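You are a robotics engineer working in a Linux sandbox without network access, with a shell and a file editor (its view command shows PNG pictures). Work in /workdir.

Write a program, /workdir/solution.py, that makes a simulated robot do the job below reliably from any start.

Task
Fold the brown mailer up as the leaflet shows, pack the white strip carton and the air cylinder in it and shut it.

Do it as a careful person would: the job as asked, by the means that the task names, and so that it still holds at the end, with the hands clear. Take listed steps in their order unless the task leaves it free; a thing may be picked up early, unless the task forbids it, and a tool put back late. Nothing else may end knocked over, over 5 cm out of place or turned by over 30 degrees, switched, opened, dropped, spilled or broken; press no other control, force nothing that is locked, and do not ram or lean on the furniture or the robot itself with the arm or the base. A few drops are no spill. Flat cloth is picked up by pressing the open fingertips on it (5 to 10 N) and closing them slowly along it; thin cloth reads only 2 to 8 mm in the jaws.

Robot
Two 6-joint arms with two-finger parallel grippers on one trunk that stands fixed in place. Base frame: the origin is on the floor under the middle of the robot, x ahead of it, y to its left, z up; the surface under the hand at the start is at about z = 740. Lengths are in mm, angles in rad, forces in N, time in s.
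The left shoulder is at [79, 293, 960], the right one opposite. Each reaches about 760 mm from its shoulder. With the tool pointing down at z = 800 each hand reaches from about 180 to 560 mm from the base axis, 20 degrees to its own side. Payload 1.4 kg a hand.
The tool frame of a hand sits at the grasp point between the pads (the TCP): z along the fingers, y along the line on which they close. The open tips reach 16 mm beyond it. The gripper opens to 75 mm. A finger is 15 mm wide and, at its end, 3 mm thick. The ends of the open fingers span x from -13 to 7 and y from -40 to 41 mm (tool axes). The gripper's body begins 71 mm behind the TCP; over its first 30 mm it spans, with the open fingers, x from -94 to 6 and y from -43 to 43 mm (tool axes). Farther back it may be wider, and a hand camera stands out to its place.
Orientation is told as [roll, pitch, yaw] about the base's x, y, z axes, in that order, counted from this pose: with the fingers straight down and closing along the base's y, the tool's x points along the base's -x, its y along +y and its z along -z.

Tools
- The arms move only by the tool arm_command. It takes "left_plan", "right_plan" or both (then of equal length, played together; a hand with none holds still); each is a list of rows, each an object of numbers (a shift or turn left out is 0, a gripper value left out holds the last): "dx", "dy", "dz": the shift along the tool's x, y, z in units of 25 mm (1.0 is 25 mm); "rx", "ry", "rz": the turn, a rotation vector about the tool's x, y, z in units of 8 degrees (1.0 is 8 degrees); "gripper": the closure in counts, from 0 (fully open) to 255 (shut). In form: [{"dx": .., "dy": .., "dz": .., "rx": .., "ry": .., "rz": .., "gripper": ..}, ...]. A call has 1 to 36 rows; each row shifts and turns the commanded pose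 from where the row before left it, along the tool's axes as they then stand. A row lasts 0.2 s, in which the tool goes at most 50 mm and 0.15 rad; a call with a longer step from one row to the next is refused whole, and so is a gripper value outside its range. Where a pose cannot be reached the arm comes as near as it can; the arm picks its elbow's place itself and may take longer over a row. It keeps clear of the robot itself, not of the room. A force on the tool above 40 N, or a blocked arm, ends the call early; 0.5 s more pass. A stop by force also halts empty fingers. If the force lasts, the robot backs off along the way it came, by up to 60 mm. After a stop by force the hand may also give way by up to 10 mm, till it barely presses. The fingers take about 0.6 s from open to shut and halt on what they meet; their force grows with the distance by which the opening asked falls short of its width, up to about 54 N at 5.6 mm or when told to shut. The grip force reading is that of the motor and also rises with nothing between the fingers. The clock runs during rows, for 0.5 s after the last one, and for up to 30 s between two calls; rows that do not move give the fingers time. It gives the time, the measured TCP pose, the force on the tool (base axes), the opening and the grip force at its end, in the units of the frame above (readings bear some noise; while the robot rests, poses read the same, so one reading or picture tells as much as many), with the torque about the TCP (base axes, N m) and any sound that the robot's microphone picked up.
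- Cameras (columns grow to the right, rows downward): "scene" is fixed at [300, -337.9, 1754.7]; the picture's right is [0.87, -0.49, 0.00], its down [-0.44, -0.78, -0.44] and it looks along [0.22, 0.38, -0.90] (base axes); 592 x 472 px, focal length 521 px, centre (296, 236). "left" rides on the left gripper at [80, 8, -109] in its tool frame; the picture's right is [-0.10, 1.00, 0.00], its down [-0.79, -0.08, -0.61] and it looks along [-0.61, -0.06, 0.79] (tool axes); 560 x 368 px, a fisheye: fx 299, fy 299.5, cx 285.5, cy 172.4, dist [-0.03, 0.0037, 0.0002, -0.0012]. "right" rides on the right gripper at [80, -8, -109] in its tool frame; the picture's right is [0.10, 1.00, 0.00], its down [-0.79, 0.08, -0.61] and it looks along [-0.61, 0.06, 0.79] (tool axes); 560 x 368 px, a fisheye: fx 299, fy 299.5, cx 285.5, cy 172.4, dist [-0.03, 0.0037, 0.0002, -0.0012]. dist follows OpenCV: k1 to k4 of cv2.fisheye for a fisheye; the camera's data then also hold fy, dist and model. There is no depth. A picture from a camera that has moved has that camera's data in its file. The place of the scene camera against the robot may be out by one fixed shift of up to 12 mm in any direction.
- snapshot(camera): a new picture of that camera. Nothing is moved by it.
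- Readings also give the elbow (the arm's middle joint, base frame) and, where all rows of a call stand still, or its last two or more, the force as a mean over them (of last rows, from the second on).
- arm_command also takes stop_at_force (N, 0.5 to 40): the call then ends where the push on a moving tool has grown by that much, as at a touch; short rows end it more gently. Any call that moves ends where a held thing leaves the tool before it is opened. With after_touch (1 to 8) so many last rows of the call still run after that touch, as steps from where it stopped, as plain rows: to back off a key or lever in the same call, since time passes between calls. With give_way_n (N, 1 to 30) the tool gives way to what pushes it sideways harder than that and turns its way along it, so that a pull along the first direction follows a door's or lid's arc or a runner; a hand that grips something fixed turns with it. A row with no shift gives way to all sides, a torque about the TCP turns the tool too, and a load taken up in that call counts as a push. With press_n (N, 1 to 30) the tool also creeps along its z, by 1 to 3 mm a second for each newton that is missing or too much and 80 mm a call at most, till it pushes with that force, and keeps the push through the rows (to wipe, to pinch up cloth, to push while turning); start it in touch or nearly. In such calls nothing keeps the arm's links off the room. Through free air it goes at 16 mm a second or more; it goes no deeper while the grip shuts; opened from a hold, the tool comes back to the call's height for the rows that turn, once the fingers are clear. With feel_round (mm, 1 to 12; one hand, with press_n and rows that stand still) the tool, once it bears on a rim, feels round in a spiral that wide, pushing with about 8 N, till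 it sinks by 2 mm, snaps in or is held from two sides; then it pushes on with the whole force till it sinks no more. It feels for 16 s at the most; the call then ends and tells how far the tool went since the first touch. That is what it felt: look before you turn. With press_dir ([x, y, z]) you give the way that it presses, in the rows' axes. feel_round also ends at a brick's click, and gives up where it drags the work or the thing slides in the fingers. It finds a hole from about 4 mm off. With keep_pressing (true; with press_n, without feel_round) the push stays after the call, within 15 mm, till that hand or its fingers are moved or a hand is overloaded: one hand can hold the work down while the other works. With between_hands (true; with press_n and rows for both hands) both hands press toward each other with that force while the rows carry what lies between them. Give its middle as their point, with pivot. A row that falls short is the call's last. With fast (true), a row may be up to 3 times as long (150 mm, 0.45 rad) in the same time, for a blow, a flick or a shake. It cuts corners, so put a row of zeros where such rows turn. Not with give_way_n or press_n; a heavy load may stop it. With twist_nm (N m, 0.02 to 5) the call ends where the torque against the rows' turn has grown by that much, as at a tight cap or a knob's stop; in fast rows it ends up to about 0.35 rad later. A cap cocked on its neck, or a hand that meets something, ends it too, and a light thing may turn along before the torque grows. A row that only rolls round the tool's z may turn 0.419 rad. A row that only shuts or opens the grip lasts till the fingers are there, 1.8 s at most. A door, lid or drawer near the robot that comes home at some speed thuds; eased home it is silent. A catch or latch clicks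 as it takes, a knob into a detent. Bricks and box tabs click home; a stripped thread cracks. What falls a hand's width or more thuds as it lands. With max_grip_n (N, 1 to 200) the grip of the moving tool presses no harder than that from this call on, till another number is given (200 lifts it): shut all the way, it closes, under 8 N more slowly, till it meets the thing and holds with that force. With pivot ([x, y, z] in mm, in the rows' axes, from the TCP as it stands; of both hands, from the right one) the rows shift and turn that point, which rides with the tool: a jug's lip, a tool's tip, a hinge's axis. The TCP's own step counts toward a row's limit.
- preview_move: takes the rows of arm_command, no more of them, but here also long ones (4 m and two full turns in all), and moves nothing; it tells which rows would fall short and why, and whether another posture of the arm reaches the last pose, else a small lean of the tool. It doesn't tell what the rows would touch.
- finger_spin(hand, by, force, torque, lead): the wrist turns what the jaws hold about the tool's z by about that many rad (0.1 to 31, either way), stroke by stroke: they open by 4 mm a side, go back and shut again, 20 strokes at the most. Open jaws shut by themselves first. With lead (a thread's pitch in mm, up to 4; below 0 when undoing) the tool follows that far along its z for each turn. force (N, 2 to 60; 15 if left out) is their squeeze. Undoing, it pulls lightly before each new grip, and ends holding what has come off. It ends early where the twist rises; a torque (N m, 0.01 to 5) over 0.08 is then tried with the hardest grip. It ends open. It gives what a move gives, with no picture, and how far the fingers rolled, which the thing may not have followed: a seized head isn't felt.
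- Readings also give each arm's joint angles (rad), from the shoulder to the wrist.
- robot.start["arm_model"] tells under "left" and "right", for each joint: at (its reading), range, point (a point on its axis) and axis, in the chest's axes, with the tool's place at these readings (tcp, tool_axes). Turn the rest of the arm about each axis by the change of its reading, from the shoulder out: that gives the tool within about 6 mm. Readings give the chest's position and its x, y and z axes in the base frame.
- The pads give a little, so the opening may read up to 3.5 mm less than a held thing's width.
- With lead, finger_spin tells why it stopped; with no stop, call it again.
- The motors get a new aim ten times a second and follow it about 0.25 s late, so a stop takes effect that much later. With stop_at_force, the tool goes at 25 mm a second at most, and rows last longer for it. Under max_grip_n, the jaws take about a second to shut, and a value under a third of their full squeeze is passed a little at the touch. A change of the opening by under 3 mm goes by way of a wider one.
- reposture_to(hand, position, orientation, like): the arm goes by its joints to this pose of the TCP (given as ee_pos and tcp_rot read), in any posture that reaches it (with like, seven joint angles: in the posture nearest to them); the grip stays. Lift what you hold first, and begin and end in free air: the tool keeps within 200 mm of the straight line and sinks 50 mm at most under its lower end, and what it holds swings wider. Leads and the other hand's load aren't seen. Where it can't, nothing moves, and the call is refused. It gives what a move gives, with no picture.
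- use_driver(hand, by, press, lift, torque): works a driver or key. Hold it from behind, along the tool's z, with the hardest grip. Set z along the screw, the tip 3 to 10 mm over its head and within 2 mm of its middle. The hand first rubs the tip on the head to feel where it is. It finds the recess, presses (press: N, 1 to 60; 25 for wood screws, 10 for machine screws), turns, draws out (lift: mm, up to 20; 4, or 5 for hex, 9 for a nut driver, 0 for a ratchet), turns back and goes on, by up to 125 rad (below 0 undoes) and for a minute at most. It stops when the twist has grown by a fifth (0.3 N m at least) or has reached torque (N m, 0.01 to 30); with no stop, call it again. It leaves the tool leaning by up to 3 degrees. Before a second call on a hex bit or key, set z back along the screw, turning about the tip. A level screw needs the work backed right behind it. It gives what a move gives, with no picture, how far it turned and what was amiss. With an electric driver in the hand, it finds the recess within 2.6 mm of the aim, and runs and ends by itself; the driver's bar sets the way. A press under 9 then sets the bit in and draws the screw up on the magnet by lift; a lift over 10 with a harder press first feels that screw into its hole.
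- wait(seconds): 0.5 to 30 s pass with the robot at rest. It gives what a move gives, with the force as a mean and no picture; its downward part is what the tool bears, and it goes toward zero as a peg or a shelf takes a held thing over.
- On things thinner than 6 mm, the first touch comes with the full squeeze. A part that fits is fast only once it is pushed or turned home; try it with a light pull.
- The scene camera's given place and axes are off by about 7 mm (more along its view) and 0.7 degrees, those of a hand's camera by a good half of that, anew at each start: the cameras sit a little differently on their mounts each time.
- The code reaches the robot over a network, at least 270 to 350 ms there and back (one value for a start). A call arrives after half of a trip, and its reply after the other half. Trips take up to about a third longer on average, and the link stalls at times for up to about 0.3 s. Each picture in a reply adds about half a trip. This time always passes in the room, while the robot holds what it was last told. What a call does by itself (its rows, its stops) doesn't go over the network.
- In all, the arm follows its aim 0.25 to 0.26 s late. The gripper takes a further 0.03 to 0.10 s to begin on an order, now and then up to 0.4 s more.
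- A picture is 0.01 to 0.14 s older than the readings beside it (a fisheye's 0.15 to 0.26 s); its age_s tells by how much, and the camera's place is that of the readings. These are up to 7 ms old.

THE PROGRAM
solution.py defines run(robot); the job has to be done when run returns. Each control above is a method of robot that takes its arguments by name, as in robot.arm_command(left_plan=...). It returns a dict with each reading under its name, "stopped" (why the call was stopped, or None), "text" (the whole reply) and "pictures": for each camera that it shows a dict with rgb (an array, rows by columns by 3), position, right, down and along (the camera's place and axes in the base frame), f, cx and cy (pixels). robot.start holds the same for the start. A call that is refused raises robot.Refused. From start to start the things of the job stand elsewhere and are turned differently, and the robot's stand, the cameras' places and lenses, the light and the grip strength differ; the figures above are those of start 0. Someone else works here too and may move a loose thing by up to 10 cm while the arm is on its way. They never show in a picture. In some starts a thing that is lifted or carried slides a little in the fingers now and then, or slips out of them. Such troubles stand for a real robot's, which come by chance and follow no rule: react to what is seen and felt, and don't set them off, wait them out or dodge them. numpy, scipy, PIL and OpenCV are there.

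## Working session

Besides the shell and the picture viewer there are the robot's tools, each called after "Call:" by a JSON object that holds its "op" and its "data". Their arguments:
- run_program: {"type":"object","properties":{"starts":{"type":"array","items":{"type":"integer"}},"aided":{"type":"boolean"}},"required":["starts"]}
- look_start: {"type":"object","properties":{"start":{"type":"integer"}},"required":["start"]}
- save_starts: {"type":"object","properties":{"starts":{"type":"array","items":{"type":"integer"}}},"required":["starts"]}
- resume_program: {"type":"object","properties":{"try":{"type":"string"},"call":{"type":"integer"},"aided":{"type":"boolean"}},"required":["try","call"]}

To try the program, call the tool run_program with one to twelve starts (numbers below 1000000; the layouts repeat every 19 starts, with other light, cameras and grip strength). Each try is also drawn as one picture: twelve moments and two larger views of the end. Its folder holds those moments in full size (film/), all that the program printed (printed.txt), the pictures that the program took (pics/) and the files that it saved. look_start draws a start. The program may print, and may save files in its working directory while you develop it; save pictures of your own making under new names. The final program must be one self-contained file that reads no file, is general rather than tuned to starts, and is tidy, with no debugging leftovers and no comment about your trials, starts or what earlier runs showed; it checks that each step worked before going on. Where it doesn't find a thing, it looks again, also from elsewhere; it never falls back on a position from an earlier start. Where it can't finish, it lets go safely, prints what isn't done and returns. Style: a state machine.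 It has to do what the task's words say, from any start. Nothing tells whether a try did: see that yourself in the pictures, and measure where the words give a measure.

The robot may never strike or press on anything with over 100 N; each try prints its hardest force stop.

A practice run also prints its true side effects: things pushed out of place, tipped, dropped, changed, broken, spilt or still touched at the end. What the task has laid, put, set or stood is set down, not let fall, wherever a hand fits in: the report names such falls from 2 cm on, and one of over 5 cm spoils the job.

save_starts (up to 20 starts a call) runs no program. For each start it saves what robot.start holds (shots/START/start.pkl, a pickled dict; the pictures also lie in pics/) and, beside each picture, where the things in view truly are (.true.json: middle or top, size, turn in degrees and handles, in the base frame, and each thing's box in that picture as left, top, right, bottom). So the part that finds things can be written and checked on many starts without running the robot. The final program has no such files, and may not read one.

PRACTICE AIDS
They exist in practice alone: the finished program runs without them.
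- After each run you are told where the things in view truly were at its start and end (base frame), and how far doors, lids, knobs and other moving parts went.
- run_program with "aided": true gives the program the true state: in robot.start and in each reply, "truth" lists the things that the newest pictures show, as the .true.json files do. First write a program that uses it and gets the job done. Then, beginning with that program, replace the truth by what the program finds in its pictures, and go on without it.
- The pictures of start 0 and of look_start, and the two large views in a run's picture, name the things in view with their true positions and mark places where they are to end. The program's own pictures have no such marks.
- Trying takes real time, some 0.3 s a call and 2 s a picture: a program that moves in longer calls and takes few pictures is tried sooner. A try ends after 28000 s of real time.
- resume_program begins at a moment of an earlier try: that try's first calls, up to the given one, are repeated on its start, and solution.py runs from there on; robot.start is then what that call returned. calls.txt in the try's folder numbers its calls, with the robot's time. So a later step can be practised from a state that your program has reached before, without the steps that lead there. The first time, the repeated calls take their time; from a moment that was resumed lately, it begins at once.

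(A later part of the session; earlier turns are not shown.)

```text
truly, parts that move: brown mailer left outer wall turns from 90 (shut) to 0 (open) degrees: -0 at the start, -0 to 90.7 on the way, 89.6 at the end; brown mailer left wall top turns from 90 (shut) to 0 (open) degrees: 0 at the start, -0.1 to 80.5 on the way, 80.5 at the end; brown mailer left back ear turns from 90 (shut) to 0 (open) degrees: 0 at the start, -9.7 to 148.6 on the way, 89.5 at the end; brown mailer left inner wall turns from 90 (shut) to 0 (open) degrees: 0 at the start, -0.1 to 132.6 on the way, 98.8 at the end; brown mailer left front ear turns from 90 (shut) to 0 (open) degrees: -0 at the start, -8.1 to 148 on the way, 89.5 at the end; brown mailer back wall turns from 90 (shut) to 0 (open) degrees: -0 at the start, -0 to 139.6 on the way, 85.2 at the end; brown mailer right outer wall turns from 90 (shut) to 0 (open) degrees: -0 at the start, -0 to 90.5 on the way, 89.5 at the end; brown mailer front wall turns from 90 (shut) to 0 (open) degrees: 0 at the start, -0.1 to 138.8 on the way, 83.7 at the end
TROUBLE 376 tuck lid and flap are not between the jaws [('tuck', 1691), ('take_wedge', 1673)]
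TROUBLE 397 tuck the card is not in the left hand [('tuck', 1690), ('bend_flap', 1658), ('check_pinch', 1316)]
TROUBLE 411 tuck the card is not in the left hand [('tuck', 1690), ('bend_flap', 1658), ('check_pinch', 1316)]
TROUBLE 425 tuck the card is not in the left hand [('tuck', 1690), ('bend_flap', 1658), ('check_pinch', 1316)]
TROUBLE 439 tuck the card is not in the left hand [('tuck', 1690), ('bend_flap', 1658), ('check_pinch', 1316)]
TROUBLE 453 tuck the card is not in the left hand [('tuck', 1690), ('bend_flap', 1658), ('check_pinch', 1316)]
TROUBLE 467 tuck the card is not in the left hand [('tuck', 1690), ('bend_flap', 1658), ('check_pinch', 1316)]
TROUBLE 481 tuck the card is not in the left hand [('tuck', 1690), ('bend_flap', 1658), ('check_pinch', 1316)]
TROUBLE 495 tuck the card is not in the left hand [('tuck', 1690), ('bend_flap', 1658), ('check_pinch', 1316)]
TROUBLE 509 tuck the card is not in the left hand [('tuck', 1690), ('bend_flap', 1658), ('check_pinch', 1316)]
END tuck t=1352 ['M(374,27,0.0)', 'flap=57', 'LBe=90', 'LFe=90', 'Li=99', 'Lo=90', 'Lt=80', 'Lw=82']

start 51: the program ran to its end; ended at 1076 s after 458 calls; force stops 0; side effects: none; picture: runs/058_start51/film.png
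truly, at the start (base frame, mm): brown mailer middle [237.0, -3.0, 741.0], turned -84.0 degrees; white strip carton middle [483.0, -280.0, 750.0], turned -22.0 degrees; brown mailer inside top [241.0, -2.0, 743.0], turned -84.0 degrees; air cylinder middle [222.0, 322.0, 749.0], turned -94.0 degrees; brown mailer right back ear middle [339.0, -119.0, 741.0], turned to 0.0 degrees (shut 90.0, open 0.0); brown mailer left lid wing middle [403.0, 131.0, 741.0], turned to 0.0 degrees (shut 90.0, open 0.0); brown mailer left back ear middle [312.0, 132.0, 741.0], turned to 0.0 degrees (shut 90.0, open 0.0); brown mailer right outer wall middle [251.0, -137.0, 741.0], turned to -0.0 degrees (shut 90.0, open 0.0); brown mailer back wall middle [327.0, 7.0, 741.0], turned to -0.0 degrees (shut 90.0, open 0.0); brown mailer right wall top middle [255.0, -172.0, 741.0], turned to 0.0 degrees (shut 90.0, open 0.0); brown mailer right lid wing middle [428.0, -98.0, 741.0], turned to 0.0 degrees (shut 90.0, open 0.0); brown mailer right inner wall middle [259.0, -206.0, 741.0], turned to 0.0 degrees (shut 90.0, open 0.0); brown mailer lid middle [415.0, 16.0, 741.0], turned to -0.0 degrees (shut 90.0, open 0.0); brown mailer left outer wall middle [222.0, 131.0, 741.0], turned to -0.0 degrees (shut 90.0, open 0.0); brown mailer left wall top middle [218.0, 166.0, 741.0], turned to 0.0 degrees (shut 90.0, open 0.0); brown mailer left inner wall middle [215.0, 200.0, 741.0], turned to 0.0 degrees (shut 90.0, open 0.0)
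truly, at the end (base frame, mm): brown mailer middle [396.0, 21.0, 741.0], turned -85.0 degrees; white strip carton middle [426.0, 12.0, 753.0], turned 90.0 degrees; brown mailer inside top [400.0, 21.0, 743.0], turned -85.0 degrees; air cylinder middle [222.0, 322.0, 749.0], turned -94.0 degrees; green plug gauge middle [382.0, -528.0, 782.0], turned -90.0 degrees; red plug gauge middle [382.0, -458.0, 782.0], turned -90.0 degrees; leaflet middle [195.0, 611.0, 873.0], turned 180.0 degrees; yellow oil bottle middle [412.0, -602.0, 790.0], turned -90.0 degrees; brown mailer left lid wing middle [453.0, 141.0, 862.0], turned to 1.1 degrees (shut 90.0, open 0.0); brown mailer left wall top middle [388.0, 121.0, 805.0], turned to 80.1 degrees (shut 90.0, open 0.0); brown mailer left front ear middle [352.0, 118.0, 774.0], turned to 89.5 degrees (shut 90.0, open 0.0); brown mailer left outer wall middle [388.0, 124.0, 773.0], turned to 89.6 degrees (shut 90.0, open 0.0); brown mailer left inner wall middle [388.0, 117.0, 775.0], turned to 99.1 degrees (shut 90.0, open 0.0); brown mailer left back ear middle [424.0, 124.0, 774.0], turned to 89.5 degrees (shut 90.0, open 0.0); brown mailer tuck flap middle [466.0, 27.0, 947.0], turned to -0.2 degrees (shut 90.0, open 0.0)
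truly, parts that move: brown mailer right back ear turns from 90 (shut) to 0 (open) degrees: 0 at the start, -8.4 to 134.7 on the way, 89.5 at the end; brown mailer left lid wing turns from 90 (shut) to 0 (open) degrees: 0 at the start, 0 to 3.2 on the way, 1.1 at the end; brown mailer left back ear turns from 90 (shut) to 0 (open) degrees: 0 at the start, -8.4 to 138.2 on the way, 89.5 at the end; brown mailer right outer wall turns from 90 (shut) to 0 (open) degrees: -0 at the start, -0 to 90.4 on the way, 89.6 at the end; brown mailer back wall turns from 90 (shut) to 0 (open) degrees: -0 at the start, -0 to 138.9 on the way, 83.9 at the end; brown mailer right wall top turns from 90 (shut) to 0 (open) degrees: 0 at the start, -0.2 to 80.2 on the way, 78.8 at the end; brown mailer right lid wing turns from 90 (shut) to 0 (open) degrees: 0 at the start, 0 to 0.2 on the way, 0.1 at the end; brown mailer right inner wall turns from 90 (shut) to 0 (open) degrees: 0 at the start, 0 to 136.4 on the way, 100.4 at the end
TROUBLE 324 pack cylinder a pose is out of the left arm's reach (row 1 (row 1: the arm would meet the robot's body; short by 3 [('pack', 1591), ('transfer', 1157), ('pick', 1107)]
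TROUBLE 338 pack cylinder a pose is out of the left arm's reach (row 1 (row 1: the arm would meet the robot's body; short by 3 [('pack', 1591), ('transfer', 1157), ('pick', 1107)]
TROUBLE 352 pack cylinder a pose is out of the left arm's reach (row 1 (row 1: the arm would meet the robot's body; short by 3 [('pack', 1591), ('transfer', 1157), ('pick', 1107)]
TROUBLE 366 pack cylinder a pose is out of the left arm's reach (row 1 (row 1: the arm would meet the robot's body; short by 3 [('pack', 1591), ('transfer', 1157), ('pick', 1107)]
TROUBLE 380 pack cylinder a pose is out of the left arm's reach (row 1 (row 1: the arm would meet the robot's body; short by 3 [('pack', 1591), ('transfer', 1157), ('pick', 1107)]
TROUBLE 394 pack cylinder a pose is out of the left arm's reach (row 1 (row 1: the arm would meet the robot's body; short by 3 [('pack', 1591), ('transfer', 1157), ('pick', 1107)]
TROUBLE 408 pack cylinder a pose is out of the left arm's reach (row 1 (row 1: the arm would meet the robot's body; short by 3 [('pack', 1591), ('transfer', 1157), ('pick', 1107)]
TROUBLE 422 pack cylinder a pose is out of the left arm's reach (row 1 (row 1: the arm would meet the robot's body; short by 3 [('pack', 1591), ('transfer', 1157), ('pick', 1107)]
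TROUBLE 436 pack cylinder a pose is out of the left arm's reach (row 1 (row 1: the arm would meet the robot's body; short by 3 [('pack', 1591), ('transfer', 1157), ('pick', 1107)]
TROUBLE 450 pack cylinder a pose is out of the left arm's reach (row 1 (row 1: the arm would meet the robot's body; short by 3 [('pack', 1591), ('transfer', 1157), ('pick', 1107)]
END pack cylinder t=1076 ['M(396,21,5.0)', 'LBe=90', 'LFe=90', 'Li=99', 'Lo=90', 'Lt=80', 'Lw=1']

start 52: the program ran to its end; ended at 1621 s after 576 calls; force stops 0; side effects: ws no go tipped; ws no go was pushed out of place; picture: runs/058_start52/film.png
truly, at the start (base frame, mm): brown mailer middle [404.0, 7.0, 741.0], turned -117.0 degrees; white strip carton middle [688.0, -392.0, 750.0], turned 51.0 degrees; brown mailer inside top [408.0, 6.0, 743.0], turned -117.0 degrees; air cylinder middle [419.0, 340.0, 749.0], turned -118.0 degrees; brown mailer right back ear middle [426.0, -146.0, 741.0], turned to 0.0 degrees (shut 90.0, open 0.0); brown mailer right wall top middle [326.0, -144.0, 741.0], turned to 0.0 degrees (shut 90.0, open 0.0); brown mailer right inner wall middle [311.0, -174.0, 741.0], turned to 0.0 degrees (shut 90.0, open 0.0); brown mailer right outer wall middle [342.0, -113.0, 741.0], turned to -0.0 degrees (shut 90.0, open 0.0); brown mailer right lid wing middle [511.0, -178.0, 741.0], turned to 0.0 degrees (shut 90.0, open 0.0); brown mailer left front ear middle [383.0, 160.0, 741.0], turned to -0.0 degrees (shut 90.0, open 0.0); brown mailer front wall middle [324.0, 49.0, 741.0], turned to 0.0 degrees (shut 90.0, open 0.0); brown mailer right front ear middle [267.0, -64.0, 741.0], turned to -0.0 degrees (shut 90.0, open 0.0); brown mailer back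 wall middle [485.0, -34.0, 741.0], turned to -0.0 degrees (shut 90.0, open 0.0); brown mailer left outer wall middle [466.0, 127.0, 741.0], turned to -0.0 degrees (shut 90.0, open 0.0); brown mailer left wall top middle [482.0, 158.0, 741.0], turned to 0.0 degrees (shut 90.0, open 0.0); brown mailer lid middle [564.0, -75.0, 741.0], turned to -0.0 degrees (shut 90.0, open 0.0)
truly, at the end (base frame, mm): brown mailer right wall top middle [355.0, -78.0, 805.0], turned to 84.5 degrees (shut 90.0, open 0.0); brown mailer left wall top middle [375.0, 122.0, 805.0], turned to 84.8 degrees (shut 90.0, open 0.0); brown mailer right outer wall middle [355.0, -81.0, 773.0], turned to 89.5 degrees (shut 90.0, open 0.0); brown mailer left front ear middle [339.0, 125.0, 774.0], turned to 89.6 degrees (shut 90.0, open 0.0); brown mailer right front ear middle [319.0, -74.0, 774.0], turned to 89.5 degrees (shut 90.0, open 0.0); brown mailer right inner wall middle [355.0, -74.0, 774.0], turned to 94.9 degrees (shut 90.0, open 0.0); brown mailer right lid wing middle [361.0, -70.0, 779.0], turned to 89.1 degrees (shut 90.0, open 0.0); brown mailer left outer wall middle [375.0, 125.0, 773.0], turned to 89.6 degrees (shut 90.0, open 0.0); brown mailer left inner wall middle [374.0, 118.0, 774.0], turned to 94.5 degrees (shut 90.0, open 0.0); brown mailer left lid wing middle [379.0, 114.0, 779.0], turned to 89.1 degrees (shut 90.0, open 0.0); brown mailer lid middle [369.0, 22.0, 802.0], turned to 95.0 degrees (shut 90.0, open 0.0); brown mailer front wall middle [303.0, 28.0, 773.0], turned to 83.8 degrees (shut 90.0, open 0.0); brown mailer tuck flap middle [311.0, 27.0, 772.0], turned to 84.0 degrees (shut 90.0, open 0.0); brown mailer back wall middle [425.0, 16.0, 773.0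], turned to 87.3 degrees (shut 90.0, open 0.0); leaflet middle [345.0, 561.0, 873.0], turned 180.0 degrees; red plug gauge middle [528.0, -480.0, 750.0], turned -166.0 degrees
truly, parts that move: brown mailer right back ear turns from 90 (shut) to 0 (open) degrees: 0 at the start, -6.9 to 135.8 on the way, 89.5 at the end; brown mailer right wall top turns from 90 (shut) to 0 (open) degrees: 0 at the start, 0 to 84.5 on the way, 84.5 at the end; brown mailer right inner wall turns from 90 (shut) to 0 (open) degrees: 0 at the start, -0.2 to 135.3 on the way, 94.9 at the end; brown mailer right outer wall turns from 90 (shut) to 0 (open) degrees: -0 at the start, -0 to 90.4 on the way, 89.5 at the end; brown mailer right lid wing turns from 90 (shut) to 0 (open) degrees: 0 at the start, 0 to 133.9 on the way, 89.1 at the end; brown mailer left front ear turns from 90 (shut) to 0 (open) degrees: -0 at the start, -4.4 to 147.7 on the way, 89.6 at the end; brown mailer front wall turns from 90 (shut) to 0 (open) degrees: 0 at the start, 0 to 136.9 on the way, 83.8 at the end; brown mailer right front ear turns from 90 (shut) to 0 (open) degrees: -0 at the start, -4.4 to 142.8 on the way, 89.5 at the end
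TROUBLE 346 pack carton the carton could not be picked up [('pack', 1591), ('transfer', 1157), ('pick', 1124)]
TROUBLE 396 pack carton the carton could not be picked up [('pack', 1591), ('transfer', 1157), ('pick', 1124)]
TROUBLE 485 tuck lid and flap are not between the jaws [('tuck', 1691), ('take_wedge', 1673)]
TROUBLE 507 tuck the card is not in the left hand [('tuck', 1690), ('bend_flap', 1658), ('check_pinch', 1316)]
TROUBLE 521 tuck the card is not in the left hand [('tuck', 1690), ('bend_flap', 1658), ('check_pinch', 1316)]
TROUBLE 535 tuck the card is not in the left hand [('tuck', 1690), ('bend_flap', 1658), ('check_pinch', 1316)]
END tuck t=1612 ['B=87', 'flap=84', 'F=84', 'LFe=90', 'Li=94', 'Lo=90', 'Lt=85', 'Lw=89', 'lid=95', 'RFe=90', 'Ri=95', 'Ro=90', 'Rt=84', 'Rw=89']
```

```bash
cd /workdir; cat tr.sh; for s in 43 38; do echo "#### $s"; ./tr.sh 058_start$s tuck 62 200 | grep -v reposture | cut -c1-190; done
```

```text
#!/bin/bash
# tr.sh DIR FROM [N] [width]
sed -n "/^== .* $2/,\$p" runs/$1*/trace.txt | head -${3:-60} | cut -c1-${4:-200}
#### 43
== 406 tuck t=1043 02:25:30
407 anchor:6 left(-0.6,-0.3,-1.0) t=1051.0
408 anchor:6 right(0.6,0.1,-0.7) t=1052.0
409 bend_flap:3 l(55,73,219)d(3,2,1)F(1,1,-1)w50 flap=-1 lid=6
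410 bend_flap:4 l(55,73,219)d(2,2,1)F(0,1,0)w2 lid=7
411 bend_flap:7 l(7,73,156)d(-2,1,-4)F(-2,0,3)w3 M(403,19,-3.0 t0 z1) flap=102 LFe=90 Lo=90 lid=21
412 take_wedg:4 r(27,0,153)d(3,-1,4)F(-0,-0,0)w70 M(403,19,-2.3 t0 z1) B=86 F=84 lid=20
413 take_wedg:5 r(27,0,153)d(2,2,6)F(1,0,1)w30 M(402,19,-2.1) flap=104
414 take_wedg:7 #46 scene
415 take_wedg:10 r(27,0,153)d(3,3,9)F(-1,-0,-0)w28 M(402,19,-2.1 t0 z1) stopped: stopped in row 2 (right hand): the held thing left the tool; the commanded pose is now the measured one
416 take_wedg:10 r(27,0,153)d(3,3,8)F(2,1,3)w28
417 take_wedg:11 l(6,73,158)d(-1,0,-2)F(0,1,-0)w8 M(403,19,-2.6) flap=99 lid=21
418 take_wedg:12 l(15,200,225)d(-1,0,-0)F(-4,-0,-2)w50 M(403,19,-3.0) RBe=90 Ri=100
419 take_wedg:13 #47 scene
420 take_wedg:15 r(27,0,153)d(2,3,9)F(1,-0,3)w25 flap=101 lid=22
421 tuck:10 #48 scene
422 tuck:12 r(-9,0,113)d(36,6,45)F(4,0,6)w26g5 M(396,22,-3.0) flap=142 Lt=79 Lw=82 lid=27 Rw=82
423 tuck:13 #49 scene Lt=78
424 tuck:15 r(-15,0,102)d(11,9,21)F(-1,0,4)w25g5 flap=134 LFe=90 Lw=88 lid=53 RFe=90 Rw=88
425 tuck:17 r(-18,-0,80)d(5,8,14)F(-0,0,3)w25g4 M(402,21,-4.0) flap=127 Lw=89 lid=74
426 tuck:18 #50 scene
427 tuck:20 r(-20,0,74)d(0,-3,-3)F(-0,-1,2)w43 M(403,17,-3.3) flap=87 F=83 lid=90 Ro=90 Rw=89
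428 tuck:21 #51 scene
429 tuck:23 r(-24,-0,62)d(-1,-9,-2)F(0,-0,10)w64 M(402,15,-3.0) flap=83 Li=101 lid=96
430 tuck:24 #52 scene
431 tuck:25
432 tuck:26 r(-24,0,94)d(1,-3,-4)F(1,1,-1)w64
433 tuck:27
434 rise:7 l(-45,200,130)d(0,-0,-2)F(-2,1,1)w50 r(-45,-200,130)d(0,2,-1)F(-2,-0,-1)w64 LBe=90 Lo=90 RBe=90
435 see:3 #53 scene
   see 0.93 10684 M(399,13,-2.8) err(0.6,-0.4,0.5)
   see 0.85 10388 M(399,12,-2.8) err(0.1,-1.9,0.6)
   see 0.82 10118 M(399,13,-2.8) err(0.6,-0.8,0.6)
   see 0.85 10089 M(400,12,-2.4) err(1.1,-1.7,0.9)
   see 0.93 10675 M(399,13,-2.9) err(0.6,-0.3,0.5) lid=93/? flap=81/? Lw=89/89 Rw=89/89
436 tuck:29 #54 right
437 tuck:29 #55 left B=86 flap=83 F=83 lid=96
== 437 tuck t=1129 02:28:07
438 stand_asi:9 l(-60,202,260)d(-2,0,-4)F(-1,-1,-1)w50
439 stand_asi:10 l(-119,391,305)d(-2,-3,-5)F(1,-1,1)w75
440 stand_asi:9 r(-40,-197,260)d(-2,2,-2)F(0,0,-1)w64
441 stand_asi:10 r(-142,-561,305)d(3,2,0)F(-1,1,-2)w75
The mailer is packed and shut.
END tuck t=1153 ['LFe=90', 'Li=101', 'Lo=90', 'Lt=78']
#### 38
== 377 tuck t=988 02:25:27
378 anchor:6 left(-0.7,0.2,-2.1) t=995.4
379 anchor:6 right(0.1,0.3,-0.6) t=996.5
380 bend_flap:3 l(55,73,219)d(0,2,-3)F(3,1,-0)w50 flap=-1 lid=6
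381 bend_flap:4 l(55,73,219)d(1,2,-3)F(2,1,-0)w2 M(388,7,3.0 t0 z1) lid=7
382 bend_flap:7 l(7,73,156)d(0,2,-3)F(-1,1,2)w3 M(393,7,0.0) flap=100 LFe=90 Lo=90 lid=22
383 take_wedg:4 r(27,0,153)d(1,-0,4)F(0,0,0)w70 M(393,7,0.2) B=87 F=83
384 take_wedg:5 r(27,0,153)d(2,5,14)F(2,-1,4)w10 M(395,7,0.0) flap=99 lid=24
385 take_wedg:7 #44 scene
TROUBLE 385 tuck lid and flap are not between the jaws [('tuck', 1691), ('take_wedge', 1673)]
tuck: lid and flap are not between the jaws
386 let_go:6 l(7,73,156)d(-8,1,19)F(0,-0,0)w75 M(404,8,-5.3) flap=60 Li=99 Lt=80 Rt=80 stopped: stopped in row 3 (right hand): the held thing left the tool; the commanded pose is now the mea
387 let_go:6 l(7,73,156)d(-1,0,14)F(-3,2,10)w74 M(407,9,-7.2) flap=59 Lw=83 lid=26
388 let_go:6 r(44,-19,211)d(-3,-1,-10)F(-3,-1,-1)w0 M(408,9,-7.1) Lw=84
389 stand_asi:9 l(7,73,156)d(-1,0,14)F(-3,2,8)w74
390 stand_asi:10 l(-62,402,305)d(-2,-3,-1)F(-0,-1,-0)w75 M(408,9,-7.2) flap=58 Lw=70 lid=11 RBe=90 RFe=90 Ri=100 Ro=90
391 stand_asi:9 r(44,-19,260)d(-3,-1,-2)F(-3,-1,-2)w0
392 stand_asi:10 r(-184,-543,305)d(-1,0,2)F(-2,3,-3)w75 M(408,9,-7.0) LBe=90 LFe=90 Li=99 Lo=90
393 anchor:6 left(0.0,-1.6,-0.8) t=1042.6
394 anchor:6 right(0.2,0.4,2.0) t=1043.6
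395 see:3 #45 scene
   see 0.92 6440 M(404,13,-7.0) err(-1.7,-2.5,0.6)
   see 0.79 6489 M(404,14,-7.4) err(-1.5,-1.7,0.2)
   see 0.81 5971 M(403,13,-6.9) err(-2.4,-3.1,0.7)
   see 0.81 6135 M(405,14,-6.9) err(-0.7,-2.2,0.7)
   see 0.96 6549 M(403,14,-7.3) err(-2.2,-2.2,0.3) lid=12/? flap=22/58 Lw=69/70 Rw=83/?
== 395 tuck t=1044 02:26:45
396 rise:7 l(-45,200,130)d(2,2,2)F(-3,-1,1)w75 r(-45,-200,130)d(1,-0,1)F(-1,-1,0)w75 RBe=90 RFe=90 Ri=100 Ro=90 Rt=80 Rw=80
397 slide:4 r(-64,0,38)d(1,0,3)F(0,0,0)w40 M(409,10,-6.7) B=87 F=83 lid=12
398 slide:5 r(-64,0,38)d(4,-1,1)F(2,6,-0)w2g55 M(407,10,-6.8) lid=11
399 slide:8 r(-92,-11,38)d(5,1,1)F(3,6,1)w2g54 M(381,12,0.0 t0 z1)
400 slide:10 r(-64,0,38)d(3,-0,0)F(0,0,0)w41 M(381,12,0.0)
401 slide:11 r(-115,0,100)d(1,-0,-1)F(3,5,-1)w41 flap=59 LBe=90
402 rise:7 l(-45,200,130)d(1,0,-0)F(4,1,0)w75 r(-45,-200,130)d(1,1,-1)F(4,1,-0)w41 RBe=90 Ro=90 Rw=80
403 see:3 #46 scene
   see 0.82 6558 M(376,18,0.1) err(-2.4,-1.1,0.7)
404 anchor:6 left(-0.5,0.4,-0.4) t=1080.9
405 anchor:6 right(0.1,0.7,-0.4) t=1082.0
406 bend_flap:3 l(28,73,213)d(1,1,-1)F(0,1,0)w50 flap=56 lid=9
407 bend_flap:4 l(28,73,213)d(0,0,5)F(2,2,0)w2 M(385,10,3.0 t0 z1) flap=28
408 bend_flap:7 l(-1,73,151)d(3,2,-4)F(-0,0,3)w2 M(389,11,1.0 t0 z1) flap=108 F=83 LFe=90 Lo=90 lid=19
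409 take_wedg:4 r(20,0,150)d(1,0,2)F(1,-1,-1)w70 M(389,12,0.8 t0 z1) B=87 F=84 Lw=72
410 take_wedg:5 r(20,0,150)d(9,4,9)F(2,0,3)w27 M(387,12,0.5) Lw=74 lid=20
411 take_wedg:7 #47 scene
412 take_wedg:10 r(20,0,150)d(8,4,8)F(2,0,3)w27g5
413 take_wedg:11 l(-1,73,152)d(-1,1,-2)F(1,-0,-1)w9 M(388,12,-0.3) flap=102 Li=97 Lt=82 Lw=75 lid=22
414 take_wedg:12 l(15,200,225)d(-18,-126,-75)F(-1,0,1)w9 M(388,12,-0.5) flap=97 lid=20 stopped: stopped in row 1 (right hand): the held thing left the tool; the commanded pose is now the mea
415 take_wedg:12 l(15,200,225)d(0,1,-0)F(-4,0,0)w50 M(388,12,0.0) flap=95 RBe=90 Ri=100
416 take_wedg:13 #48 scene
417 take_wedg:15 r(20,0,150)d(8,7,16)F(-0,-0,3)w23 flap=94 Lw=76 lid=22
418 tuck:10 #49 scene
419 tuck:12 r(-9,0,113)d(34,8,44)F(4,-0,6)w24g6 M(381,12,-3.4) flap=137 Lo=90 Lw=81 lid=27 Ri=99 Rt=82 Rw=81
420 tuck:13 #50 scene
421 tuck:15 r(-15,0,102)d(31,10,55)F(-1,-4,10)w24g5 M(373,14,-6.3) flap=145 Lt=83 Lw=82 lid=28 Ri=98 Rt=81 Rw=83
422 tuck:17 r(-18,0,80)d(15,14,54)F(-1,-0,-0)w23 M(373,15,-5.8) flap=138 LFe=90 Lt=82 Lw=88 lid=46 Rw=88 stopped: stopped in row 2 (right hand): the held thing left the tool; the commanded p
423 tuck:17 r(-18,0,80)d(13,17,51)F(-1,-0,-0)w23 M(372,18,-5.3) flap=137 lid=47 stopped: stopped in row 9 (right hand): the held thing left the tool; the commanded pose is now the measured o
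424 tuck:17 r(-18,0,80)d(2,9,12)F(1,3,3)w24g4 M(381,8,-4.9) flap=131 Lw=89 lid=74 RFe=90 Rw=89
425 tuck:18 #51 scene
426 tuck:20 r(-20,0,74)d(1,-3,-2)F(-3,-2,2)w41 M(382,2,-4.0) flap=89 lid=88 Ri=98
427 tuck:21 #52 scene
428 tuck:23 r(-24,0,62)d(-5,-11,-4)F(-2,-3,15)w64 M(382,1,-3.0) flap=84 lid=95 Ro=90
429 tuck:24 #53 scene
```

```bash
cd /workdir && for s in 39 40 42 44 45 46 50 52; do echo "#### $s"; ./tr.sh 058_start$s tuck 400 200 | grep -E "bend_flap:7|take_wedg:[45] " | head -18 | cut -c1-130 | awk '{ if (NR<=3 || $2=="take_wedg:5") print}' | head -11; done
```

```text
#### 39
383 bend_flap:7 l(7,73,156)d(-1,1,-3)F(-2,1,4)w3 M(396,13,-3.0) flap=102 LFe=90 Lo=90 lid=21
384 take_wedg:4 r(27,0,153)d(1,-0,6)F(1,1,1)w70 M(396,13,-3.4) B=86 F=83
385 take_wedg:5 r(27,0,153)d(4,4,15)F(-0,-0,3)w15 flap=104
#### 40
415 bend_flap:7 l(7,73,156)d(-1,1,-2)F(-1,-0,3)w3 M(410,13,-2.0) flap=104 LFe=90 Lo=90 lid=16
416 take_wedg:4 r(27,-0,153)d(1,0,3)F(1,-1,1)w70 M(410,13,-1.8) B=89 F=83
417 take_wedg:5 r(27,-0,153)d(7,7,23)F(0,0,1)w0 M(411,14,-1.8 t0 z1) flap=102 lid=17 Rt=78 stopped: stopped in row 17 (right hand)
418 take_wedg:5 r(27,-0,153)d(6,8,20)F(1,0,6)w0 B=90
443 take_wedg:5 r(21,0,150)d(7,8,21)F(-0,0,0)w0 M(402,24,-5.4 t0 z1) Lw=81 stopped: stopped in row 11 (right hand): the held thing
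444 take_wedg:5 r(21,0,150)d(7,8,19)F(2,-0,5)w0 M(402,24,-5.4) flap=99
470 take_wedg:5 r(21,0,150)d(4,7,17)F(1,-1,4)w8 M(393,36,-4.6) flap=102
496 take_wedg:5 r(21,0,150)d(3,5,15)F(-1,-0,4)w12 M(394,19,-4.1) Lw=79 lid=21
522 take_wedg:5 r(21,0,150)d(1,6,11)F(-1,-1,3)w17 M(397,26,-4.9) flap=101 lid=24
#### 42
403 bend_flap:7 l(7,73,156)d(-1,2,-4)F(0,1,5)w3 M(392,22,-2.0) flap=100 F=83 LFe=90 Lo=90 lid=23
404 take_wedg:4 r(27,0,153)d(2,-0,5)F(0,0,-1)w70 M(392,22,-2.1) B=87
405 take_wedg:5 r(27,0,153)d(5,7,18)F(1,-0,-0)w1 M(394,22,-2.8 t0 z1) flap=96 lid=25 stopped: stopped in row 9 (right hand): the h
406 take_wedg:5 r(27,0,153)d(5,6,16)F(-1,-1,4)w1 lid=26
#### 44
388 bend_flap:7 l(7,73,156)d(-1,1,-0)F(-1,2,5)w3 M(404,18,1.0) flap=100 LFe=90 Lo=90 lid=24
389 take_wedg:4 r(27,0,153)d(1,3,1)F(1,0,1)w70 M(404,18,0.7) B=86 F=83
390 take_wedg:5 r(27,0,153)d(8,10,19)F(0,1,0)w0 M(405,18,0.5 t0 z1) flap=98 lid=26 stopped: stopped in row 5 (right hand): the hel
391 take_wedg:5 r(27,0,153)d(8,8,17)F(1,-0,4)w0 flap=97
416 take_wedg:5 r(19,0,149)d(5,3,8)F(0,-1,2)w24 M(392,26,-4.3) flap=105 Rw=80
442 take_wedg:5 r(19,0,149)d(6,3,9)F(1,-1,2)w22 M(397,23,-5.1) flap=104
468 take_wedg:5 r(19,0,149)d(6,2,13)F(0,-1,4)w14 M(396,19,-4.7) flap=103 Lw=81 Rw=81
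494 take_wedg:5 r(19,0,149)d(5,3,9)F(-0,-0,3)w22 M(394,22,-3.9) Lw=79 lid=25
#### 45
510 bend_flap:7 l(7,73,156)d(-2,1,-4)F(-0,1,2)w3 M(405,19,0.0 t0 z1) flap=99 F=83 LFe=90 Lo=90 lid=23
511 take_wedg:4 r(27,0,153)d(1,-1,2)F(1,-1,-0)w70 B=86
512 take_wedg:5 r(27,0,153)d(3,5,17)F(-0,-1,4)w0 M(407,18,-0.5 t0 z1) flap=96 lid=26
#### 46
475 bend_flap:7 l(7,73,156)d(2,1,-1)F(-1,1,4)w3 M(378,12,-2.0) flap=106 LFe=90 Lo=90 lid=16
476 take_wedg:4 r(27,0,153)d(2,1,1)F(2,1,1)w70 M(378,12,-2.1) B=88 F=84
477 take_wedg:5 r(27,0,153)d(3,4,8)F(0,0,2)w26 M(377,12,-2.1) flap=108 lid=15
523 take_wedg:5 r(11,0,144)d(4,0,3)F(0,0,1)w0 M(449,8,-0.5 t8 z14) flap=72 lid=53
541 take_wedg:5 r(11,0,144)d(-1,0,1)F(1,1,-0)w0 M(504,8,-1.8 t6 z11) flap=74 lid=52
559 take_wedg:5 r(11,0,144)d(-0,-3,-0)F(-2,-1,0)w0 M(553,8,-2.8 t4 z8) flap=74 lid=51
#### 50
372 bend_flap:7 l(7,73,156)d(-2,2,-3)F(-1,1,8)w2 M(394,19,0.0) flap=99 LFe=90 Lo=90 lid=22
373 take_wedg:4 r(27,0,153)d(-0,0,4)F(0,-0,1)w70 M(395,19,-0.2) B=85 F=84
374 take_wedg:5 r(27,0,153)d(5,7,18)F(1,0,-0)w0 M(399,19,-1.3 t0 z1) flap=93 lid=27 stopped: stopped in row 11 (right hand): the h
375 take_wedg:5 r(27,0,153)d(4,6,17)F(-1,-0,4)w0 M(399,19,-1.0 t0 z1)
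#### 52
482 bend_flap:7 l(7,73,156)d(-2,1,-3)F(-2,-0,3)w3 M(396,15,0.0 t1 z3) flap=99 F=83 LFe=90 Lo=90 lid=24
483 take_wedg:4 r(27,-0,153)d(1,0,4)F(-0,0,2)w70 M(396,15,0.3 t1 z3) B=86
484 take_wedg:5 r(27,-0,153)d(2,6,14)F(-1,0,3)w13 M(397,15,-0.2 t1 z2) flap=98 lid=26
552 take_wedg:5 r(15,0,147)d(8,4,9)F(1,-1,3)w32 M(387,28,-2.1) Li=96 Lo=89 Lt=83 Lw=75 lid=22
```

```bash
cd /workdir && for s in 40 44 52; do echo "#### $s"; tac runs/058_start$s/trace.txt | sed '/take_wedg:4/q' | tac | grep -vE "#[0-9]+ scene$|anchor|stand_asi" | cut -c1-150 | head -24; done
```

```text
#### 40
573 take_wedg:4 r(21,0,150)d(1,1,5)F(1,-0,0)w71 M(393,28,-3.9) B=90 Lw=76
574 take_wedg:5 r(21,0,150)d(1,3,8)F(-1,0,3)w24 M(393,28,-3.4) flap=105 Lw=78
576 take_wedg:10 r(21,0,150)d(1,3,9)F(-1,-0,1)w24 flap=104 lid=21
577 take_wedg:11 l(-1,73,153)d(2,1,1)F(0,0,-0)w8 M(396,28,-4.4) flap=96 Lw=80 lid=23
578 take_wedg:12 l(15,200,225)d(-0,0,-0)F(-2,-1,-1)w50 flap=94 RBe=90 Ri=97 Ro=90
580 take_wedg:15 r(21,0,150)d(-1,4,11)F(1,-1,4)w20 lid=24
582 tuck:12 r(-9,-0,113)d(13,9,25)F(-4,-4,6)w21g4 M(397,29,-4.0) flap=121 LFe=90 Lw=88 lid=42 RFe=90 Rw=88
584 tuck:15 r(-15,0,102)d(4,10,12)F(1,2,3)w21g5 M(401,29,-5.0) flap=111 lid=60
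585 tuck:17 r(-18,0,83)d(1,7,7)F(-1,-0,1)w20 M(407,24,-4.0) flap=96 Lo=90 Lw=89 lid=77 Rw=89 stopped: stopped in row 5 (right hand): the held thing le
586 tuck:17 r(-18,0,83)d(1,5,5)F(1,1,3)w20 B=90
588 tuck:20 r(-20,-0,77)d(-3,-7,-7)F(-2,-3,3)w38 M(407,23,-3.9) flap=91 lid=87 Ro=90
590 tuck:23 r(-24,-0,62)d(-7,-12,-4)F(-2,-3,14)w64 M(406,23,-3.0) flap=87 Li=94 lid=92
592 tuck:25 Li=95
593 tuck:26 r(-24,0,94)d(0,-5,-7)F(-1,-0,-1)w64 M(407,23,-4.0)
594 tuck:27
595 rise:7 l(-45,200,130)d(0,-0,1)F(-2,1,-1)w50 r(-45,-200,130)d(-4,-1,-3)F(-3,1,-2)w64 LBe=90 Lo=90 RBe=90
   see 0.97 9950 M(394,25,-3.0) err(0.1,-2.2,-0.0)
   see 0.85 9499 M(393,24,-2.8) err(-0.3,-3.3,0.3)
   see 0.79 9255 M(394,25,-3.1) err(0.1,-2.0,-0.0)
   see 0.81 9263 M(394,25,-3.0) err(0.6,-2.4,0.0)
   see 0.98 9950 M(394,25,-3.0) err(0.1,-2.2,0.1) lid=93/? flap=83/? Lw=89/89 Rw=89/89
597 tuck:29 #73 right
598 tuck:29 #74 left B=90 flap=87 F=84 lid=92
== 598 tuck t=1615 02:37:05
#### 44
571 take_wedg:4 r(19,0,149)d(-1,-1,3)F(-0,1,1)w69 M(398,24,-5.1) B=86 flap=102
572 take_wedg:5 r(19,0,149)d(2,1,7)F(1,0,3)w25 M(398,24,-4.9)
574 take_wedg:10 r(19,0,149)d(2,2,8)F(1,1,2)w24
575 take_wedg:11 l(-2,73,152)d(-1,2,-0)F(-0,1,-1)w9 flap=97
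576 take_wedg:12 l(15,200,225)d(-1,2,1)F(-2,-1,-1)w50 RBe=90 Ri=95 Ro=90
578 take_wedg:15 r(19,0,149)d(2,4,12)F(1,-1,3)w20 flap=90
580 tuck:12 r(-9,0,113)d(36,11,47)F(4,0,6)w21g6 M(398,24,-4.9 t1 z1) B=87 flap=133 LBe=90 Lo=90 Lw=82 lid=29 Rt=85 Rw=81
582 tuck:15 r(-15,0,102)d(5,8,11)F(-0,1,2)w20 M(404,19,-5.7) flap=103 LFe=90 Lw=88 lid=65 RFe=90 Rt=88 Rw=88
583 tuck:17 r(-18,0,84)d(-0,8,7)F(-0,0,2)w20 M(405,19,-6.0) flap=93 Lw=89 lid=79 Ri=91 Rw=89
585 tuck:20 r(-20,0,78)d(-2,-4,-4)F(0,-0,-1)w38 M(405,18,-6.0) flap=89 lid=88 Ro=90
587 tuck:23 r(-24,0,62)d(-8,-10,-4)F(-4,-3,12)w64 M(404,18,-5.0) flap=84 Lt=84 lid=95
589 tuck:25
590 tuck:26 r(-24,0,94)d(0,-3,-4)F(-1,-1,-1)w64 M(405,19,-5.0)
591 tuck:27
592 rise:7 l(-45,200,130)d(1,1,-0)F(4,-0,0)w50 r(-45,-200,130)d(-1,1,-2)F(2,1,-1)w64 LBe=90 Lo=90 RBe=90
   see 0.89 11030 M(392,17,-5.4) err(-1.2,-0.7,-0.9)
   see 0.84 10776 M(392,15,-5.3) err(-1.8,-2.1,-0.7)
   see 0.75 10537 M(392,17,-5.5) err(-1.2,-0.5,-0.9)
   see 0.79 10546 M(393,16,-5.2) err(-0.9,-0.9,-0.7)
   see 0.90 11026 M(392,17,-5.4) err(-1.2,-0.6,-0.8) lid=92/? flap=83/? Lw=89/89 Rw=89/89
594 tuck:29 #71 right
595 tuck:29 #72 left M(405,19,-5.5) B=87 flap=84 F=84 lid=95
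== 595 tuck t=1641 02:37:16
END tuck t=1641 ['M(405,19,-5.5)', 'B=87', 'flap=84', 'F=84', 'LFe=90', 'Li=95', 'Lo=90', 'Lt=84', 'Lw=89', 'lid=95', 'RFe=90', 'Ri=91', 'Ro=90', 'Rt=
#### 52
551 take_wedg:4 r(15,0,147)d(1,0,3)F(2,1,1)w70 M(388,28,-2.3 t0 z1) B=86 Li=98
552 take_wedg:5 r(15,0,147)d(8,4,9)F(1,-1,3)w32 M(387,28,-2.1) Li=96 Lo=89 Lt=83 Lw=75 lid=22
554 take_wedg:10 r(15,0,147)d(9,5,10)F(-0,-1,0)w31 M(386,28,-2.1 t0 z1) flap=108 F=84 LFe=90 Lo=90 Lt=84 stopped: stopped in row 2 (right hand): the h
555 take_wedg:10 r(15,0,147)d(7,4,9)F(1,0,3)w31 M(386,28,-1.8 t0 z1) B=87 Lw=76
556 take_wedg:11 l(-7,73,148)d(1,1,-4)F(0,-0,-1)w7 M(387,29,-2.3) B=86 flap=104 Li=94 Lt=85 lid=23
557 take_wedg:12 l(15,200,225)d(-2,-0,-0)F(2,2,0)w50 Lw=77 RBe=90 Ri=101 Ro=90
559 take_wedg:15 r(15,0,147)d(7,5,11)F(-1,-1,2)w28 M(386,29,-1.8) B=87 flap=105
561 tuck:12 r(-9,0,113)d(35,7,42)F(5,1,6)w28g6 M(386,29,-2.3 t1 z1) flap=138 Lw=81 lid=28 Ri=96 Rt=84 Rw=81
563 tuck:15 r(-15,0,102)d(17,13,37)F(-3,-1,7)w28 M(374,32,-6.0) flap=141 LFe=90 Lw=87 lid=40 RFe=90 Ri=95 Rw=87
564 tuck:17 r(-18,0,80)d(2,13,17)F(-1,0,4)w28 flap=134 Lw=88 lid=68 Rw=88
566 tuck:20 r(-20,0,74)d(-0,-2,-1)F(0,0,3)w46 M(375,26,-4.7) flap=90 Lw=89 lid=86 Ro=90 Rw=89
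568 tuck:23 r(-24,-0,62)d(-6,-8,-3)F(-0,-3,12)w64 M(365,22,-5.7) flap=84 lid=95
570 tuck:25
571 tuck:26 r(-24,-0,94)d(-1,-4,-5)F(2,3,-2)w64
572 tuck:27
573 rise:7 l(-45,200,130)d(2,-0,-2)F(3,0,1)w50 r(-45,-200,130)d(-4,0,-0)F(-2,-0,-2)w64 M(365,22,-6.0) LBe=90 Li=94 Lo=90 RBe=90
   see 0.90 6025 M(361,23,-5.2) err(0.6,-2.9,0.9)
   see 0.75 4562 M(361,24,-5.3) err(0.2,-1.7,0.8)
   see 0.78 5806 M(363,22,-5.3) err(2.3,-3.3,0.8)
   see 0.73 5692 M(361,23,-5.3) err(0.6,-2.8,0.8)
   see 0.87 6035 M(361,23,-5.2) err(0.5,-2.9,0.9) lid=90/? flap=80/? Lw=89/89 Rw=89/89
575 tuck:29 #71 right
576 tuck:29 #72 left B=87 flap=84 F=84 lid=95
== 576 tuck t=1612 02:36:52
```

```bash
cd /workdir && ./tr.sh 058_start46 tuck 50 160 | grep -vE "#[0-9]+ scene$|anchor|stand_asi"; for s in 38 39 40 42 43 44 45 50 52; do grep -B14 -m1 "bend_flap:3" runs/058_start$s/trace.txt | grep "see " | head -1 | cut -c1-60;  grep -m1 "take_wedg:4" runs/058_start$s/trace.txt | grep -o "M(.*"; done
```

```text
== 470 tuck t=1216 02:29:05
473 bend_flap:3 l(55,73,219)d(2,0,-3)F(0,1,-1)w50 flap=-1 lid=3
474 bend_flap:4 l(55,73,219)d(2,0,-3)F(1,0,1)w2 flap=1
475 bend_flap:7 l(7,73,156)d(2,1,-1)F(-1,1,4)w3 M(378,12,-2.0) flap=106 LFe=90 Lo=90 lid=16
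476 take_wedg:4 r(27,0,153)d(2,1,1)F(2,1,1)w70 M(378,12,-2.1) B=88 F=84
477 take_wedg:5 r(27,0,153)d(3,4,8)F(0,0,2)w26 M(377,12,-2.1) flap=108 lid=15
479 take_wedg:10 r(27,0,153)d(3,4,8)F(0,-0,4)w26g9
480 take_wedg:11 l(6,73,158)d(-1,1,-2)F(0,0,1)w8 M(384,12,-2.5) flap=94 lid=21 stopped: stopped in row 2 (right hand): the held thing left the tool; the command
481 take_wedg:11 l(6,73,158)d(-1,1,-1)F(-0,1,1)w7 flap=93 lid=20
482 take_wedg:12 l(15,200,225)d(0,0,1)F(-3,-0,-2)w50 M(384,13,-3.0) flap=91 RBe=90 Ri=96
484 take_wedg:15 r(27,0,153)d(1,7,12)F(1,-0,5)w21 lid=22
486 tuck:12 r(-9,-0,113)d(1,-0,-3)F(-0,1,3)w21 M(400,8,-3.0) flap=80 LFe=90 Lw=88 lid=68 RFe=90 Rw=88
488 tuck:15 r(-15,-0,102)d(1,-1,-1)F(-2,-1,3)w21 flap=76 Lw=89 lid=74 Ro=90 Rw=89
489 tuck:17 r(-18,0,96)d(-0,-1,-2)F(-2,-2,5)w21 flap=72 lid=77
491 tuck:20 r(-20,-0,91)d(-2,-5,-7)F(-1,-1,2)w39 M(401,7,-3.0) flap=58 lid=82
493 tuck:23 r(-24,0,62)d(0,-5,3)F(0,-0,12)w64 flap=11 lid=89
495 tuck:25 M(401,8,-3.0) flap=6 Rt=83
496 tuck:26 r(-24,0,94)d(5,-1,-4)F(0,-1,0)w64 M(401,9,-3.0) flap=24 lid=78
497 tuck:27
498 rise:7 l(-45,200,130)d(2,1,-1)F(2,0,0)w50 r(-45,-200,130)d(-2,1,-5)F(3,1,-1)w64 M(399,5,-2.0) LBe=90 Lo=90 Lw=88 RBe=90 Rw=88
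   see 0.60 5490 M(388,13,-0.8) err(-7.1,1.7,0.2)
   see 0.91 5760 M(393,11,-0.7) err(-1.3,0.1,0.3)
   see 0.69 5545 M(386,13,-0.9) err(-9.1,1.9,0.1)
   see 0.59 5669 M(372,14,-0.9) err(-22.7,2.8,0.1)
   see 0.94 5816 M(395,11,-0.9) err(0.2,0.2,0.1) lid=66/? flap=4/? Lw=83/88 Rw=76/88
500 tuck:29 #55 right
501 tuck:29 #56 left flap=27 lid=60
== 501 tuck t=1301 02:31:07
502 rise:7 l(-45,200,130)d(1,0,1)F(-4,1,-0)w50 r(-45,-200,130)d(2,-0,-2)F(-3,0,0)w64
505 bend_flap:3 l(-85,73,102)d(-5,0,-3)F(2,1,-0)w50 M(402,-4,1.3) flap=28 F=84 lid=59
506 bend_flap:4 l(-85,73,102)d(-3,-1,-2)F(0,0,-1)w0 M(402,-4,1.5)
TROUBLE 506 tuck the card is not in the left hand [('tuck', 1690), ('bend_flap', 1658), ('check_pinch', 1316)]
tuck: the card is not in the left hand
507 let_go:6 l(-85,73,102)d(-3,-1,-2)F(0,1,-1)w0
508 let_go:6 r(-57,-215,171)d(-2,1,-2)F(0,0,0)w75 M(402,-4,1.6) B=90
   see 0.77 5306 M(384,12,3.2) err(-1.9,-1.4,0.8)
M(393,7,0.2) B=87 F=83
   see 0.91 4919 M(386,18,-0.0) err(1.3,-0.6,-0.6)
M(396,13,-3.4) B=86 F=83
   see 0.87 10215 M(394,15,2.6) err(0.6,-1.3,-0.4)
M(410,13,-1.8) B=89 F=83
   see 0.92 4628 M(383,26,1.1) err(-2.6,-0.0,0.2)
M(392,22,-2.1) B=87
   see 0.93 8736 M(395,18,-0.0) err(-0.0,-0.3,0.4)
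M(403,19,-2.3 t0 z1) B=86 F=84 lid=20
   see 0.91 9903 M(382,16,5.3) err(-0.8,-0.1,-0.1)
M(404,18,0.7) B=86 F=83
   see 0.90 7952 M(387,18,5.2) err(-0.5,-0.9,-0.6)
   see 0.75 5479 M(395,19,3.1) err(1.3,0.2,0.1)
M(395,19,-0.2) B=85 F=84
   see 0.95 3551 M(381,14,5.8) err(-2.6,-2.9,0.9)
M(396,15,0.3 t1 z3) B=86
```

```bash
cd /workdir && ls runs/058_start46/pics | tail -32 | head -20; cat mont2.py
```

```text
529_scene.json
529_scene.png
532_scene.json
532_scene.png
534_scene.json
534_scene.png
536_scene.json
536_scene.png
541_scene.json
541_scene.png
542_right.json
542_right.png
543_left.json
543_left.png
557_scene.json
557_scene.png
566_scene.json
566_scene.png
575_scene.json
575_scene.png
import sys,pickle,mont,cv2
d=sys.argv[1]; sel=eval('['+sys.argv[2]+']'); crop=eval(sys.argv[3]) if len(sys.argv)>3 else None
cols=int(sys.argv[4]) if len(sys.argv)>4 else 2
P=mont.pics(pickle.load(open(f'runs/{d}/log.pkl','rb')))
ims=[P[i][2]['rgb'] if not crop or P[i][1]!='scene' else P[i][2]['rgb'][crop[1]:crop[3],crop[0]:crop[2]] for i in sel]
w=1400//cols
mont.montage(ims,cols,labels=[f'{i} {P[i][1]} {P[i][0][5:]}' for i in sel],w=w,h=int(w*.7))
```

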